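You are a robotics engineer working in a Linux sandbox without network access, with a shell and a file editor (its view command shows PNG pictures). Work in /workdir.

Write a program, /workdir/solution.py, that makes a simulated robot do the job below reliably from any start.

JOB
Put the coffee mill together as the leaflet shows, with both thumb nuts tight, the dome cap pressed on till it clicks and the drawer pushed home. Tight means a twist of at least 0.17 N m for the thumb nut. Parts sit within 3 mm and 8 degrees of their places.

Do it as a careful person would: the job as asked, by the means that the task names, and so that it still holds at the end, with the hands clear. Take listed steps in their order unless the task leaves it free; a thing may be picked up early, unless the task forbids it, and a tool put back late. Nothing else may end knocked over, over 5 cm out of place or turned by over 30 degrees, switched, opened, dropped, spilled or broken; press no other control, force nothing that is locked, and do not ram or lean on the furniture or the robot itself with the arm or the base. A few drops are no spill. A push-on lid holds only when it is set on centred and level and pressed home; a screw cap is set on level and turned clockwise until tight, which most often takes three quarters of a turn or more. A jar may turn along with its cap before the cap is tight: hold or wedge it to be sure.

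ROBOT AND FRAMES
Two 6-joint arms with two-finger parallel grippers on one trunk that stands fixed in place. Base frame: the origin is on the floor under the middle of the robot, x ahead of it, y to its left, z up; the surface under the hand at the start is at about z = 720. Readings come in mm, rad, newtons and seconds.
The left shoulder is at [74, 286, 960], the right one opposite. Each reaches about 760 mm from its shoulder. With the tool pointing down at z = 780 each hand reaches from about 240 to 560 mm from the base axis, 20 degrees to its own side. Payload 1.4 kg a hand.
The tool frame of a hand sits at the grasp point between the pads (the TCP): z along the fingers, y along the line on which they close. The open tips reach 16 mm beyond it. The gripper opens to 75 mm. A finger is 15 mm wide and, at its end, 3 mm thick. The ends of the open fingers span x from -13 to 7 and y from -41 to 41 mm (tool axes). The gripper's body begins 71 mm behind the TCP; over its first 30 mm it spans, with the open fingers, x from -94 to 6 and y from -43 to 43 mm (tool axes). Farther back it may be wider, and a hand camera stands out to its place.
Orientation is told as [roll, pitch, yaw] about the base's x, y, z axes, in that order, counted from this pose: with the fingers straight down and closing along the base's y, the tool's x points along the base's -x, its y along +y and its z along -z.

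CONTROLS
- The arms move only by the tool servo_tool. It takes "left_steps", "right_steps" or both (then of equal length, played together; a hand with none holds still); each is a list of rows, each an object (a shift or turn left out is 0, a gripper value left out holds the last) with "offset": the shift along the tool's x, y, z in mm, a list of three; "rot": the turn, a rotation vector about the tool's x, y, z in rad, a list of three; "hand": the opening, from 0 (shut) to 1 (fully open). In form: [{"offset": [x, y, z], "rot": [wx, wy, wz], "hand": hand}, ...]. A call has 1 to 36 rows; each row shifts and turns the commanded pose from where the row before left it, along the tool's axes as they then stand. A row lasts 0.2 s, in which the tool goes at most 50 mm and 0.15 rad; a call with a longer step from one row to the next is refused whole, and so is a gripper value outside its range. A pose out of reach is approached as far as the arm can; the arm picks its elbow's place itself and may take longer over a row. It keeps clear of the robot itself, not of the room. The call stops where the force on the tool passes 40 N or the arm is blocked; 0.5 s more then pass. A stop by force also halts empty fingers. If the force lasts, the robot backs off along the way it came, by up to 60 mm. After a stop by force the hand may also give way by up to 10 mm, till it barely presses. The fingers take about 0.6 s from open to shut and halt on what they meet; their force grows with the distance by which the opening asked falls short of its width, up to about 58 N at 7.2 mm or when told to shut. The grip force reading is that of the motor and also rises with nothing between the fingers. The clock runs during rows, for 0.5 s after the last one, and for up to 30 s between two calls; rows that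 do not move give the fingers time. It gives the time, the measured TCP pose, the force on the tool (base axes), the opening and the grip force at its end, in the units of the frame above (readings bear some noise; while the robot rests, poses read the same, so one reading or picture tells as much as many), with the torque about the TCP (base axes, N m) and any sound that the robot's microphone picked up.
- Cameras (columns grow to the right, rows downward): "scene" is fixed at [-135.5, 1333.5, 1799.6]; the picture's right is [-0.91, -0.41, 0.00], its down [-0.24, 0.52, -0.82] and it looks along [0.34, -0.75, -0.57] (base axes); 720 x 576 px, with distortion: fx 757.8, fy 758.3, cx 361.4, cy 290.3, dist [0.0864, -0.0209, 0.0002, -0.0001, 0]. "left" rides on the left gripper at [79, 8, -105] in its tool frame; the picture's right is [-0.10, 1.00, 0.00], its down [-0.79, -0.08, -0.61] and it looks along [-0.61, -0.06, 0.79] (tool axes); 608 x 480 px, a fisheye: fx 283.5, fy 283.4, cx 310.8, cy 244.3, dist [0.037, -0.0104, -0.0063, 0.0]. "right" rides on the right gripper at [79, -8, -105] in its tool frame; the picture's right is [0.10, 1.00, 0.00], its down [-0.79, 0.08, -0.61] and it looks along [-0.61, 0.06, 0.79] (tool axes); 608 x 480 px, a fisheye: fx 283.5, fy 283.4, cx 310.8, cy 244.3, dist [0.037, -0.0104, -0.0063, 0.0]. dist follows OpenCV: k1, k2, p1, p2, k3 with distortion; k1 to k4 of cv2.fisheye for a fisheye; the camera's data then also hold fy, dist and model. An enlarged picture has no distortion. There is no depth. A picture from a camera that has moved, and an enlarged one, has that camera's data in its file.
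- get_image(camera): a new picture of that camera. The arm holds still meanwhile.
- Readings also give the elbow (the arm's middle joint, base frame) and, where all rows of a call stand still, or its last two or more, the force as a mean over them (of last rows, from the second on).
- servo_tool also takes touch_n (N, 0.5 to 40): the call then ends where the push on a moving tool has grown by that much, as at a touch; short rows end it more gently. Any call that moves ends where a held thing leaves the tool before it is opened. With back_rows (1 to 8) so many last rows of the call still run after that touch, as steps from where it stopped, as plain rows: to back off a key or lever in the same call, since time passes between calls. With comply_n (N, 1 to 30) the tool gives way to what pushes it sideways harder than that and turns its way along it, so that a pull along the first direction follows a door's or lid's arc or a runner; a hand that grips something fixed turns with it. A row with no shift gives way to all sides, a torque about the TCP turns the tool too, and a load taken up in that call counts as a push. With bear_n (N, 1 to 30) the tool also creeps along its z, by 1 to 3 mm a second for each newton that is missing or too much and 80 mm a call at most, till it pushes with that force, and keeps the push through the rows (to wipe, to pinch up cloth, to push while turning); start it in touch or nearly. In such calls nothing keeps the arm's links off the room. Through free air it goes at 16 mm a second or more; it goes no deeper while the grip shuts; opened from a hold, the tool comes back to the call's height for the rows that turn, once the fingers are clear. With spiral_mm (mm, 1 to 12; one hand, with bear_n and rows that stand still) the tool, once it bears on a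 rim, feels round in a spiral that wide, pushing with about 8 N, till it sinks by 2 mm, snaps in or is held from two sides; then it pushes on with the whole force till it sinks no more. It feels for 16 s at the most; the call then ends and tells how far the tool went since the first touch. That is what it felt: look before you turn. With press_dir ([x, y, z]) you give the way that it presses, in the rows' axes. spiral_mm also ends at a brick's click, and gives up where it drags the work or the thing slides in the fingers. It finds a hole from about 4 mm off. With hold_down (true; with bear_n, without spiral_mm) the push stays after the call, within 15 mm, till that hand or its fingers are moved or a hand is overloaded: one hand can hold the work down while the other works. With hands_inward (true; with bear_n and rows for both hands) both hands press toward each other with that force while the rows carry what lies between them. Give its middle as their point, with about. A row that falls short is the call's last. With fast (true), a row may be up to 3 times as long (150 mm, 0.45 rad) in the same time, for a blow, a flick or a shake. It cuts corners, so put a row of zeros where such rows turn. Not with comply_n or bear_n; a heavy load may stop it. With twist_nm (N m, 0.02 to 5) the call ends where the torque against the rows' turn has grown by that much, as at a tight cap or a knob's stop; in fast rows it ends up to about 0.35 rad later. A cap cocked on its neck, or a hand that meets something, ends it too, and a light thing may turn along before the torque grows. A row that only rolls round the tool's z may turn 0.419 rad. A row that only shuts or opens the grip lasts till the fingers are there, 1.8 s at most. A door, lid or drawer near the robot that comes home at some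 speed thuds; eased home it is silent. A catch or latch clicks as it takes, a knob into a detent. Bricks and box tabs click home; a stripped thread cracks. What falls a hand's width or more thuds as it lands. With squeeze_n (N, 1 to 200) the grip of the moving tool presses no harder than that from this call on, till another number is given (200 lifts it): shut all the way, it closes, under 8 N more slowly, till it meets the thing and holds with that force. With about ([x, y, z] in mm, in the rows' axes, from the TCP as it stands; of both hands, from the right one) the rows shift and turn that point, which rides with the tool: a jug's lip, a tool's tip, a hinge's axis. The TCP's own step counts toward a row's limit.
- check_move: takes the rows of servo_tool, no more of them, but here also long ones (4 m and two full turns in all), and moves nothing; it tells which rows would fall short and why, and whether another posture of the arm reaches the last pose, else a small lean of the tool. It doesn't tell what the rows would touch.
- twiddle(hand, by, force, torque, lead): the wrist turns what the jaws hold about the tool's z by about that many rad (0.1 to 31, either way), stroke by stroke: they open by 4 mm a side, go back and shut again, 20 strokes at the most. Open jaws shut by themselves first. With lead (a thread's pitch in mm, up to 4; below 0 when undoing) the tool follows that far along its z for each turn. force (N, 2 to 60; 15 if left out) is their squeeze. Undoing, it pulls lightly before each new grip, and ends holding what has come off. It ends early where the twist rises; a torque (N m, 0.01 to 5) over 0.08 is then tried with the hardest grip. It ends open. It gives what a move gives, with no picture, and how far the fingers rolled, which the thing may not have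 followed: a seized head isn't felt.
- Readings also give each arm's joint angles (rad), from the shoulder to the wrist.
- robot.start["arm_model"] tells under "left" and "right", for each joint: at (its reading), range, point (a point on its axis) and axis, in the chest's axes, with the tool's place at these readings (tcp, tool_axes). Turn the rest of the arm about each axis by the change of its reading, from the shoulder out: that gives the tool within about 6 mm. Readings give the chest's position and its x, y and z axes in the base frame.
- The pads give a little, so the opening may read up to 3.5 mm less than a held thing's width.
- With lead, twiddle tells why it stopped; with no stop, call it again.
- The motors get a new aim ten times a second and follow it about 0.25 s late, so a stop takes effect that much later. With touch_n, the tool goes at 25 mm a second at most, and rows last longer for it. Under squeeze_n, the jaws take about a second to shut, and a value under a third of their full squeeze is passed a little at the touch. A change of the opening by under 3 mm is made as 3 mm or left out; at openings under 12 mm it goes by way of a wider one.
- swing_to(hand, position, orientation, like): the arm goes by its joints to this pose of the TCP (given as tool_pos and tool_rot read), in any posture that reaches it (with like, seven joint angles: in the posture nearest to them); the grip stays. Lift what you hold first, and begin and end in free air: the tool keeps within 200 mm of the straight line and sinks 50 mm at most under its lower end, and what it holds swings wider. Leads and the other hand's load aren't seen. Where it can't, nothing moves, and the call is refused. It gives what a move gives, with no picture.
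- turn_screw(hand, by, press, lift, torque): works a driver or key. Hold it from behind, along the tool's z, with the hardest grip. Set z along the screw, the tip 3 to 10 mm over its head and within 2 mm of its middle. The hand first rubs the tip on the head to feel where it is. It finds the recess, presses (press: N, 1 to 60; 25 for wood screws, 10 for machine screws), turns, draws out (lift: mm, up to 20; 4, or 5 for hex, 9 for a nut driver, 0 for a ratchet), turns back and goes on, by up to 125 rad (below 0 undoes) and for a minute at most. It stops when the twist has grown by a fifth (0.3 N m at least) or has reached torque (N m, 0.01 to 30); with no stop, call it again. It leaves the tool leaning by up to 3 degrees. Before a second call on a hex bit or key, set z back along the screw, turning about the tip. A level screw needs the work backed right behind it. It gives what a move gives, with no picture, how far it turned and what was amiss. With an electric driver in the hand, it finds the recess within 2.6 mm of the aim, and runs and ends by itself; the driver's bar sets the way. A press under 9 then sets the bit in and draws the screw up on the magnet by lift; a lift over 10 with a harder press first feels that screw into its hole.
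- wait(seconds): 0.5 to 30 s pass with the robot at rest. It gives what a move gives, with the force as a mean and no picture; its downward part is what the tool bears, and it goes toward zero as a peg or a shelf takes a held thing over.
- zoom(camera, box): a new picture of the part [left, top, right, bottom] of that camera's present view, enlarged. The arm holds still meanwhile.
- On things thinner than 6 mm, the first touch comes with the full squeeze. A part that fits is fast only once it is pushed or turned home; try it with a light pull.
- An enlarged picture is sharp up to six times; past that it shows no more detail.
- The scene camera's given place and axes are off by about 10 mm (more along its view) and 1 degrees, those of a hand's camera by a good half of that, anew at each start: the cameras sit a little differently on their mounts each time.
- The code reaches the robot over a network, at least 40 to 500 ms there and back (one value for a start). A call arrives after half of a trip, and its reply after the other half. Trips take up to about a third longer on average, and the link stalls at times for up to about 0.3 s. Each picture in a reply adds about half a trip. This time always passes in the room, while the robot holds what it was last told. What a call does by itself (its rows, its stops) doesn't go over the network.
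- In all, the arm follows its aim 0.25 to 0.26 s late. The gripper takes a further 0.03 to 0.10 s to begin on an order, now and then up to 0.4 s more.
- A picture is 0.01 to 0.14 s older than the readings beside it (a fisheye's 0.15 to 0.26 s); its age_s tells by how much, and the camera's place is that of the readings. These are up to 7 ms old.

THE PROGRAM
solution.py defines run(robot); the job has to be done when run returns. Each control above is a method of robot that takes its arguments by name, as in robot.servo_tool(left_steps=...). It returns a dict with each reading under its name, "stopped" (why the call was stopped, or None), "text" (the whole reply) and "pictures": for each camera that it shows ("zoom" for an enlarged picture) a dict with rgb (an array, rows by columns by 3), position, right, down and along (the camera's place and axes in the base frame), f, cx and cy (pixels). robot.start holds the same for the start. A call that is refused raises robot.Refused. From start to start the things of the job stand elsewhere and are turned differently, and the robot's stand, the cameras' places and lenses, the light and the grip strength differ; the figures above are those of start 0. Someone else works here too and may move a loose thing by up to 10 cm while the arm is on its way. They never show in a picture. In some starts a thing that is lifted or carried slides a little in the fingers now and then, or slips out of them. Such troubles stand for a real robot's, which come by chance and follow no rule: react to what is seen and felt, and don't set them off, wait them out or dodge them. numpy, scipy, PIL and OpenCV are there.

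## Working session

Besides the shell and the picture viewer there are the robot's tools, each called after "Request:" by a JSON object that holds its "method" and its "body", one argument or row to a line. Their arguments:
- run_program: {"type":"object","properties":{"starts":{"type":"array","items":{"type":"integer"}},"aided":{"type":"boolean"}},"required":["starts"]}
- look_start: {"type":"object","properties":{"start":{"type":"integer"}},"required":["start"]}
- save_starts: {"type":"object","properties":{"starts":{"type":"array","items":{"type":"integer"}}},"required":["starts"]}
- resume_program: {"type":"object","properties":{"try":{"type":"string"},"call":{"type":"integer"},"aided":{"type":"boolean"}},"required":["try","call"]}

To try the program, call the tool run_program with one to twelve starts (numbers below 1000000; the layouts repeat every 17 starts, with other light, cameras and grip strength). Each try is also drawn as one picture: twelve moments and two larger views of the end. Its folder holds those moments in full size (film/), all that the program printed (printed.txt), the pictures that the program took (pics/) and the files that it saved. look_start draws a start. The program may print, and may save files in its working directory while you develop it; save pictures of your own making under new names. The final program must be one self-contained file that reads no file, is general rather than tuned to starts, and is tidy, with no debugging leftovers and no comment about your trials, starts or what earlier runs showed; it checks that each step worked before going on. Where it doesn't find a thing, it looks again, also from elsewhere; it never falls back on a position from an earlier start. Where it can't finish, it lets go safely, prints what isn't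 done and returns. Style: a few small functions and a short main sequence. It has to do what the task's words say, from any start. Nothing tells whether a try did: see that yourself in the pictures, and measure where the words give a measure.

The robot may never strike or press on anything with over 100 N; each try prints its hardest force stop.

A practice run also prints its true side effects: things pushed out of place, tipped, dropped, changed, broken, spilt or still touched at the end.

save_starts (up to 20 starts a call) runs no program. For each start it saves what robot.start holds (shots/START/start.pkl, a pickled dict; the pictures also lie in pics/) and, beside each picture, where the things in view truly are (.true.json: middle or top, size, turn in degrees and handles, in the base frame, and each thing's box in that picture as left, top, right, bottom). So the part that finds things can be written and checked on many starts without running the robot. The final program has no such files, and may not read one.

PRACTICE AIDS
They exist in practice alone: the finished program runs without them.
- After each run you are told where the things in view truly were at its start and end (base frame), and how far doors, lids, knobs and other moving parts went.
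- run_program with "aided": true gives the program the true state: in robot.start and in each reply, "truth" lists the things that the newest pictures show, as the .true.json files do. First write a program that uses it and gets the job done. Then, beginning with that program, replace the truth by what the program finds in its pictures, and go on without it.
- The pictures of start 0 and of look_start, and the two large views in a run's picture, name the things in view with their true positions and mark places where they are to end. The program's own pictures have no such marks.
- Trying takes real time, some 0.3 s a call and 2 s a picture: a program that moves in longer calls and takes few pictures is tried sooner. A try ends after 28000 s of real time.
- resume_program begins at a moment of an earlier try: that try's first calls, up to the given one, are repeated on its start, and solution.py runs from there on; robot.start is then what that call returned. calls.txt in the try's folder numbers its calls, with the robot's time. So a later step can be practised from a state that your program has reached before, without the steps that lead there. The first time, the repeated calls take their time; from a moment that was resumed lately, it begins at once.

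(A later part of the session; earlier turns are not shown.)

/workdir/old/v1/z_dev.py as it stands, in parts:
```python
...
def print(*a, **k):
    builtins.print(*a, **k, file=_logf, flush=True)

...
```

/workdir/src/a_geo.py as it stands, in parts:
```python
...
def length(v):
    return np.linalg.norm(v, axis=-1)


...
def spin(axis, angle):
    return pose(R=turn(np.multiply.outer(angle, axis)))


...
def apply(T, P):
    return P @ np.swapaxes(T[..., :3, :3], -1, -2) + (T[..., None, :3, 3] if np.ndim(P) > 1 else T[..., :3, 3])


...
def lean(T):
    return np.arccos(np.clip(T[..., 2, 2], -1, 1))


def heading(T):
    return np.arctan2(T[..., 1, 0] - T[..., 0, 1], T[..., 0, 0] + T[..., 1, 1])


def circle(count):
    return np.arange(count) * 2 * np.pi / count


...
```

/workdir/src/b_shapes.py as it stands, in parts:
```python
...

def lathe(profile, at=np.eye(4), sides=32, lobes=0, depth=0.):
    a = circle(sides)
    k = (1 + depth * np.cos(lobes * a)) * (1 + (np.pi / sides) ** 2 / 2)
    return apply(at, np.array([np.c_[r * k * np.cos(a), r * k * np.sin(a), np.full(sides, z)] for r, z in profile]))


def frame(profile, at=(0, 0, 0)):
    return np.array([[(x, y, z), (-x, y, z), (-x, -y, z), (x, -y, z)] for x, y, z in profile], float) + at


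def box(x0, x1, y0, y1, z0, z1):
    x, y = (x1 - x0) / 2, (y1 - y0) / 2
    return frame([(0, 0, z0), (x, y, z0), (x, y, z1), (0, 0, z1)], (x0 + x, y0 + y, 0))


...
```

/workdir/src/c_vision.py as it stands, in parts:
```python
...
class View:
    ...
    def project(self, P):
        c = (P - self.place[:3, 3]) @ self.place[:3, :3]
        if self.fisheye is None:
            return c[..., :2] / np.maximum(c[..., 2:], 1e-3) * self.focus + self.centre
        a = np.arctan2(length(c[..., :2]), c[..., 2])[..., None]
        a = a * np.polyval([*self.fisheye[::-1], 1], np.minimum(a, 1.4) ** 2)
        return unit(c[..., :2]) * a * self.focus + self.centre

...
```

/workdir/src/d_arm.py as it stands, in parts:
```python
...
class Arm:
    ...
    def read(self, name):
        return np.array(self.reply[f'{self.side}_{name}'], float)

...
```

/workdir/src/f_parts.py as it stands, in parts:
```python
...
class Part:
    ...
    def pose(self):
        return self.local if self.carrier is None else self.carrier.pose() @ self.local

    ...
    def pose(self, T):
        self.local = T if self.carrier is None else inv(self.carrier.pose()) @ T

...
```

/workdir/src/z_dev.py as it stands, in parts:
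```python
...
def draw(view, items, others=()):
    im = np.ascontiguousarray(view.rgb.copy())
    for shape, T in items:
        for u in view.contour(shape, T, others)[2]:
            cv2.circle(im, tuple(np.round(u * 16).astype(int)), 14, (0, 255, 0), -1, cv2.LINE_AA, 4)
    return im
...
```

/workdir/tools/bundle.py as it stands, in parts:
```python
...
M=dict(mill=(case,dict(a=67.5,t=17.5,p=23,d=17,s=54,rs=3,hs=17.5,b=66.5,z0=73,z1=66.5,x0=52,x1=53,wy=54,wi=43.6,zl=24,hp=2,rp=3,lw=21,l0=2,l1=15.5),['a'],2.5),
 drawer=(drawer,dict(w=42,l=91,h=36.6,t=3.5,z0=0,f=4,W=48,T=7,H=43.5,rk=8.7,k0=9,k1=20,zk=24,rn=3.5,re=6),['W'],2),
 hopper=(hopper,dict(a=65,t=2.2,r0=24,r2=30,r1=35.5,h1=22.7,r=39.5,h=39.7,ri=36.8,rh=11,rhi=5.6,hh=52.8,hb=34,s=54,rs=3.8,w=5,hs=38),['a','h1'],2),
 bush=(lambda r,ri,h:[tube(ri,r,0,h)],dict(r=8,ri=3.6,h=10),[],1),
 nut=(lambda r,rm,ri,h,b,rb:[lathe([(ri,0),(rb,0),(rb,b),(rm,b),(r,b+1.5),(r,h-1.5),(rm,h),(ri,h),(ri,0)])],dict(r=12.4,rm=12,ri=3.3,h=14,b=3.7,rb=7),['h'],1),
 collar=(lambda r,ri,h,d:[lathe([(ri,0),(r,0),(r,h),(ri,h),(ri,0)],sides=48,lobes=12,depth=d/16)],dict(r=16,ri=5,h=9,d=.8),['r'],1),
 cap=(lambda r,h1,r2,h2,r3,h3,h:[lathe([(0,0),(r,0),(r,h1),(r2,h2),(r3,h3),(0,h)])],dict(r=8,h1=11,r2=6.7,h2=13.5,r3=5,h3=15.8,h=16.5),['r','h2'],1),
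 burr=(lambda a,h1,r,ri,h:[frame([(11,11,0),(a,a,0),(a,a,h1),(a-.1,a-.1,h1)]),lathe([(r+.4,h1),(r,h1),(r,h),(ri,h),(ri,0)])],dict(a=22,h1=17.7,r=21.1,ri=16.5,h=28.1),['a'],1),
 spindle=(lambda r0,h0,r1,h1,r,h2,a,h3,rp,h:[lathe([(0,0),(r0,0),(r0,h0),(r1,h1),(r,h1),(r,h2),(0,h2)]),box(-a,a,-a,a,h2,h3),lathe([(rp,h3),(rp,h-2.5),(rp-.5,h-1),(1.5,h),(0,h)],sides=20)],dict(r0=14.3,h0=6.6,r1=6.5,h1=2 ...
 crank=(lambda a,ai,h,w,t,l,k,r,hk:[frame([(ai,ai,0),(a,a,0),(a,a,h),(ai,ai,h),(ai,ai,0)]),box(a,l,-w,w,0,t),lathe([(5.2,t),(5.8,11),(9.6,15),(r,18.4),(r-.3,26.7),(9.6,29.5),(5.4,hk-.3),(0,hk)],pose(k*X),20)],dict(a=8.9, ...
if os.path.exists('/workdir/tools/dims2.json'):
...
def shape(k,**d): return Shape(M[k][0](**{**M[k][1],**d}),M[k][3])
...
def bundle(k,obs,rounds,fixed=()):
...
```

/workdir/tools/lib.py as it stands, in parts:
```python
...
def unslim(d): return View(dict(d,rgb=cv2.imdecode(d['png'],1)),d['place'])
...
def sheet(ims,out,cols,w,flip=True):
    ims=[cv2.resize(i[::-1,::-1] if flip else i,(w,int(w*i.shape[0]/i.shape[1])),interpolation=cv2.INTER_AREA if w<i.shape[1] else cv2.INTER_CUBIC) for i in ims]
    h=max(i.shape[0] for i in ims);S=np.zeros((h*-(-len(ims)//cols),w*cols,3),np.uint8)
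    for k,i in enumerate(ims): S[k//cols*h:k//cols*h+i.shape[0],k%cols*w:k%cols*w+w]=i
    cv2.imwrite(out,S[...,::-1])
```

View /workdir/v/a.png

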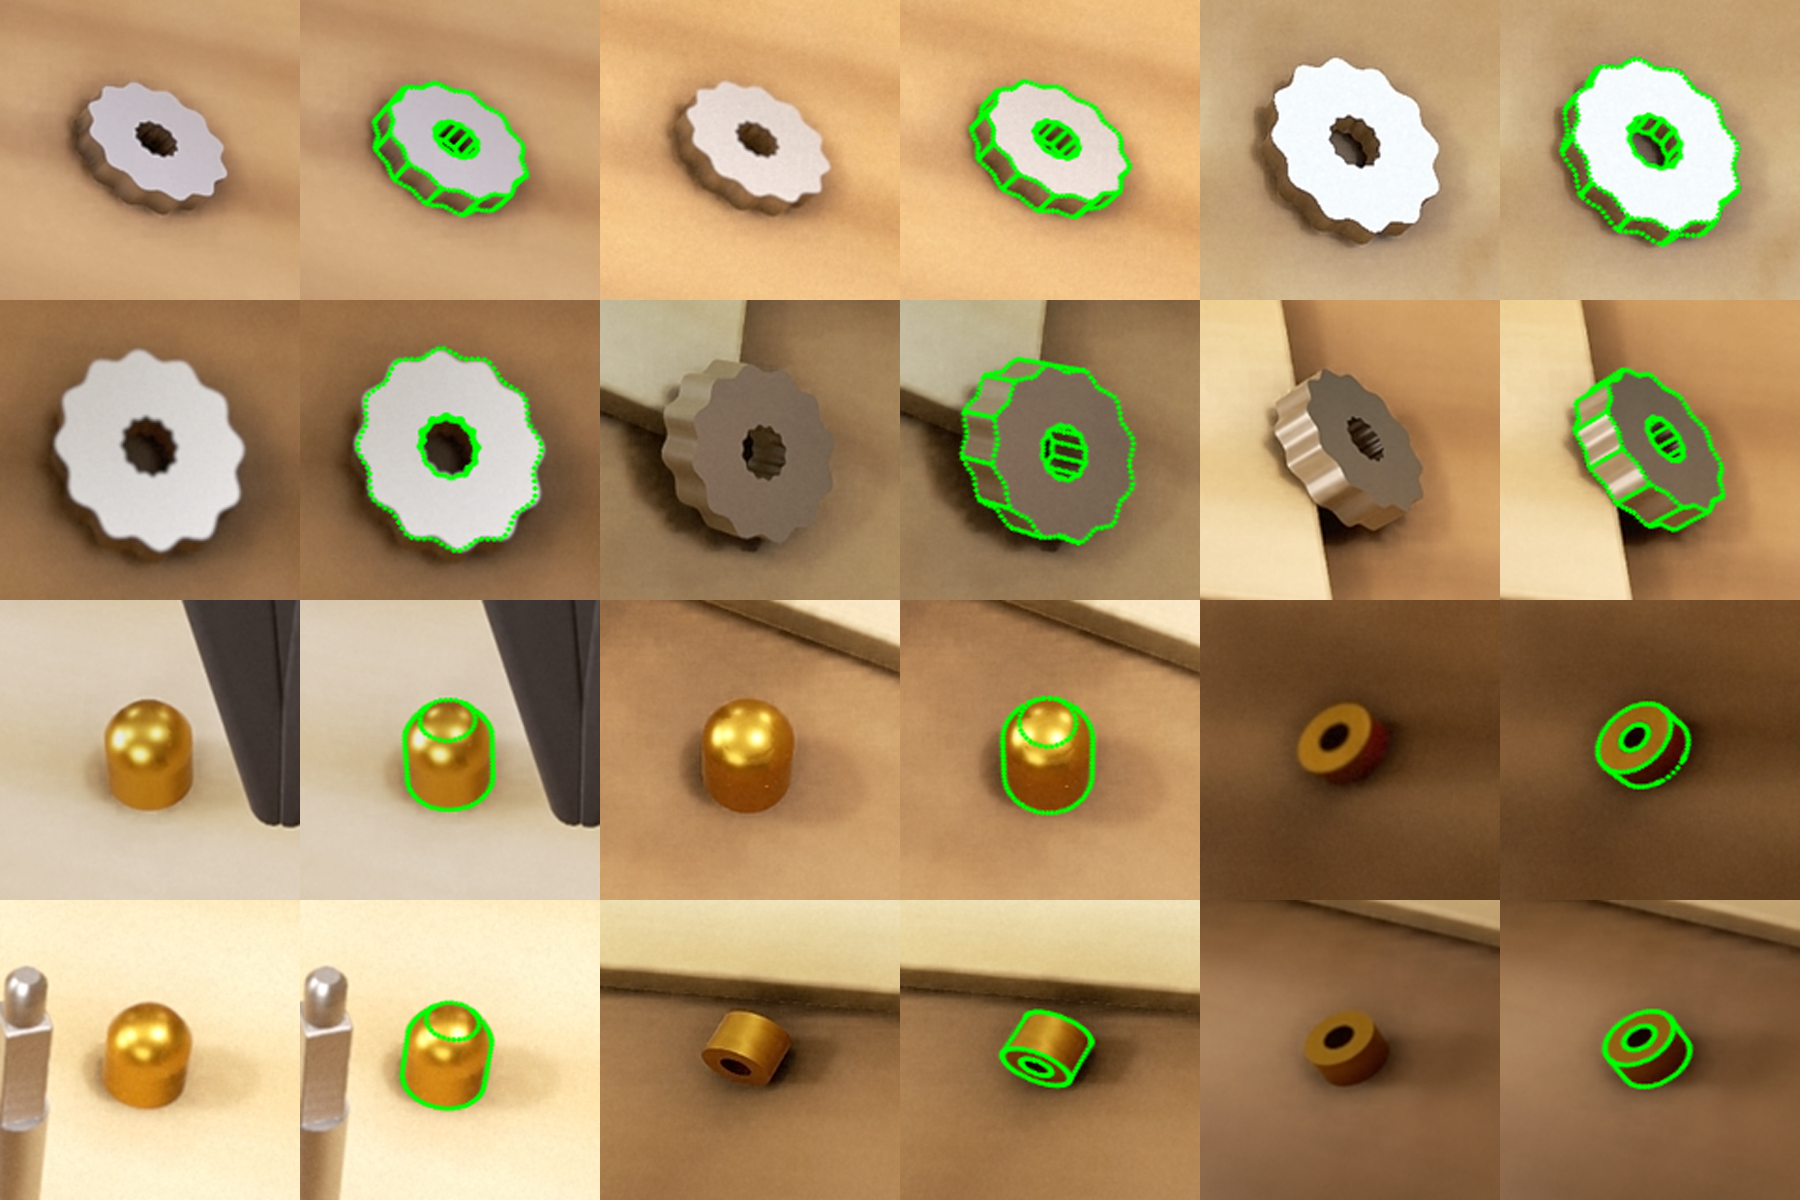

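```bash
cd /workdir; python - <<'E'
def sub(f,a,b,n=1):
    s=open(f).read(); assert a in s,(f,a); open(f,'w').write(s.replace(a,b,n))
sub('src/b_shapes.py','''def lathe(profile, at=np.eye(4), sides=32, lobes=0, depth=0.):
    a = circle(sides)
    k = (1 + depth * np.cos(lobes * a)) * (1 + (np.pi / sides) ** 2 / 2)
    return apply(at, np.array([np.c_[r * k * np.cos(a), r * k * np.sin(a), np.full(sides, z)] for r, z in profile]))
''','''def lathe(profile, at=np.eye(4), sides=32):
    a, k = circle(sides), 1 + (np.pi / sides) ** 2 / 2
    return apply(at, np.array([np.c_[r * k * np.cos(a), r * k * np.sin(a), np.full(sides, z)] for r, z in profile]))
''')
sub('tools/bundle.py',"collar=(lambda r,ri,h,d:[lathe([(ri,0),(r,0),(r,h),(ri,h),(ri,0)],sides=48,lobes=12,depth=d/16)],dict(r=16,ri=5,h=9,d=.8),['r'],1),",
"collar=(lambda r,ri,h,d:(lambda R:[lathe([(ri,0),(R,0),(R,h),(ri,h),(ri,0)],sides=72)])(r+d*np.cos(12*circle(72))),dict(r=16,ri=5,h=9,d=.8),['r'],1),")
sub('tools/bundle.py',"cap=(lambda r,h1,r2,h2,r3,h3,h:[lathe([(0,0),(r,0),(r,h1),(r2,h2),(r3,h3),(0,h)])],dict(r=8,h1=11,r2=6.7,h2=13.5,r3=5,h3=15.8,h=16.5),['r','h2'],1),",
"cap=(lambda r,h1,h:[lathe([(0,0),(r,0),*((r*np.cos(a),h1+(h-h1)*np.sin(a)) for a in circle(24)[:7])])],dict(r=8,h1=10,h=17),['r'],1),")
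sub('tools/bundle.py',"crank=(lambda a,ai,h,w,t,l,k,r,hk:[frame([(ai,ai,0),(a,a,0),(a,a,h),(ai,ai,h),(ai,ai,0)]),box(a,l,-w,w,0,t),lathe([(5.2,t),(5.8,11),(9.6,15),(r,18.4),(r-.3,26.7),(9.6,29.5),(5.4,hk-.3),(0,hk)],pose(k*X),20)],dict(a=8.9,ai=4,h=10.8,w=5.7,t=4,l=80,k=73,r=12,hk=31.8),['k'],1))",
"crank=(lambda a,ai,h,w,t,t0,l,k,r,hk,rn,r1,r2,r3,r4,r5:[frame([(ai,ai,0),(a,a,0),(a,a,h),(ai,ai,h),(ai,ai,0)]),box(a,l,-w,w,t0,t),lathe([(rn,t),(r1,10),(r2,14),(r3,18),(r,22),(r4,26),(r5,29.3),(4.5,hk-.7),(0,hk)],pose(k*X),24)],dict(a=8.9,ai=4,h=10.8,w=5.7,t=4,t0=0,l=80,k=73,r=12.2,hk=31.8,rn=5.2,r1=5.5,r2=8.7,r3=11.6,r4=11.5,r5=9),['k'],1))")
E
cat > /tmp/a.py <<'E'
__name__='x';exec(open('/workdir/tools/bundle.py').read())
def truth_of(run):
    tr=pickle.load(open(run+'/truth.pkl','rb'));case=np.array([*tr['coffee mill case'][0]['centre'][:2],805.])
    return [(n.split()[-1],np.array(c)-case,t['tilt'],t['yaw']) for n,l in tr.items() for c,t in {tuple(t['centre']):t for t in l}.items()]
M['cap'][1].update(h1=10,h=17)
ims=[]
for k in ('collar','cap','crank'):
    obs=[];ty=[]
    for run in sorted(glob.glob('runs/027_*')):
        for f in sorted(glob.glob(run+'/s*_spot.pkl')):
            d=pickle.load(open(f,'rb'))
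            if d['found']!=k: continue
            t=[t for t in truth_of(run) if t[0]==k][0];T=d['T']
            if length(t[1]-T[:3,3])<(50 if k=='crank' else 16) and abs(lean(T)*57.3-t[2])<22:
                if t[2]<2: T=pose(T[:3,3],spin(Z,heading(T))[:3,:3])
                obs.append([f,unslim(d['view']),T,0,[]]);ty.append(t[3])
    bundle(k,obs,5);print(' lean',[int(lean(o[2])*57.3) for o in obs],'yaw-truth',[int((heading(o[2])*57.3-y+15)%30-15) for o,y in zip(obs,ty)])
    s=shape(k)
    for o in obs[:6]:
        u=o[1].project(apply(o[2],np.array([36. if k=='crank' else 0,0,8]))).astype(int);h=200 if k=='crank' else 80;x,y=np.clip(u,h,608-h);ims.append(draw(o[1],[(s,o[2])],gamma=.7)[y-h:y+h,x-h:x+h])
json.dump({a:m[1] for a,m in M.items()},open('/workdir/tools/dims2.json','w'))
sheet(ims,'v/a.png',6,320)
E
OMP_NUM_THREADS=1 python /tmp/a.py
```

```text
collar {'r': 16, 'ri': 4.7, 'h': 9.13, 'd': 0.74}
 scores 0.90 0.83 0.92 0.97 0.95 0.88 0.92 0.85 0.79 0.84 0.87 0.85
 lean [30, 2, 15, 9, 30, 2, 33, 0, 1, 0, 0, 1] yaw-truth [-11, -14, -14, -14, -12, 14, 14, -14, 14, 14, -14, 14]
cap {'r': 8, 'h1': 11.56, 'h': 17.61}
 scores 0.96 0.96 0.94 0.98 0.97 0.99 0.99 1.00 0.94 0.99 0.99 0.98 0.98
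 lean [1, 5, 5, 0, 1, 0, 1, 2, 3, 1, 0, 1, 13] yaw-truth [4, 11, 10, -4, -4, -12, -7, -12, -8, -12, -1, -7, -6]
crank {'a': 8.85, 'ai': 3.9, 'h': 10.9, 'w': 5.77, 't': 3.73, 't0': 0.17, 'l': 79.69, 'k': 73, 'r': 11.91, 'hk': 32.07, 'rn': 5.08, 'r1': 5.62, 'r2': 8.79, 'r3': 11.76, 'r4': 11.79, 'r5': 10.45}
 scores 0.74 0.83 0.73 0.86 0.83 0.69 0.86 0.79 0.86
 lean [1, 2, 2, 0, 0, 0, 77, 8, 0] yaw-truth [0, 0, -1, 0, 0, 0, -1, 0, 0]
```

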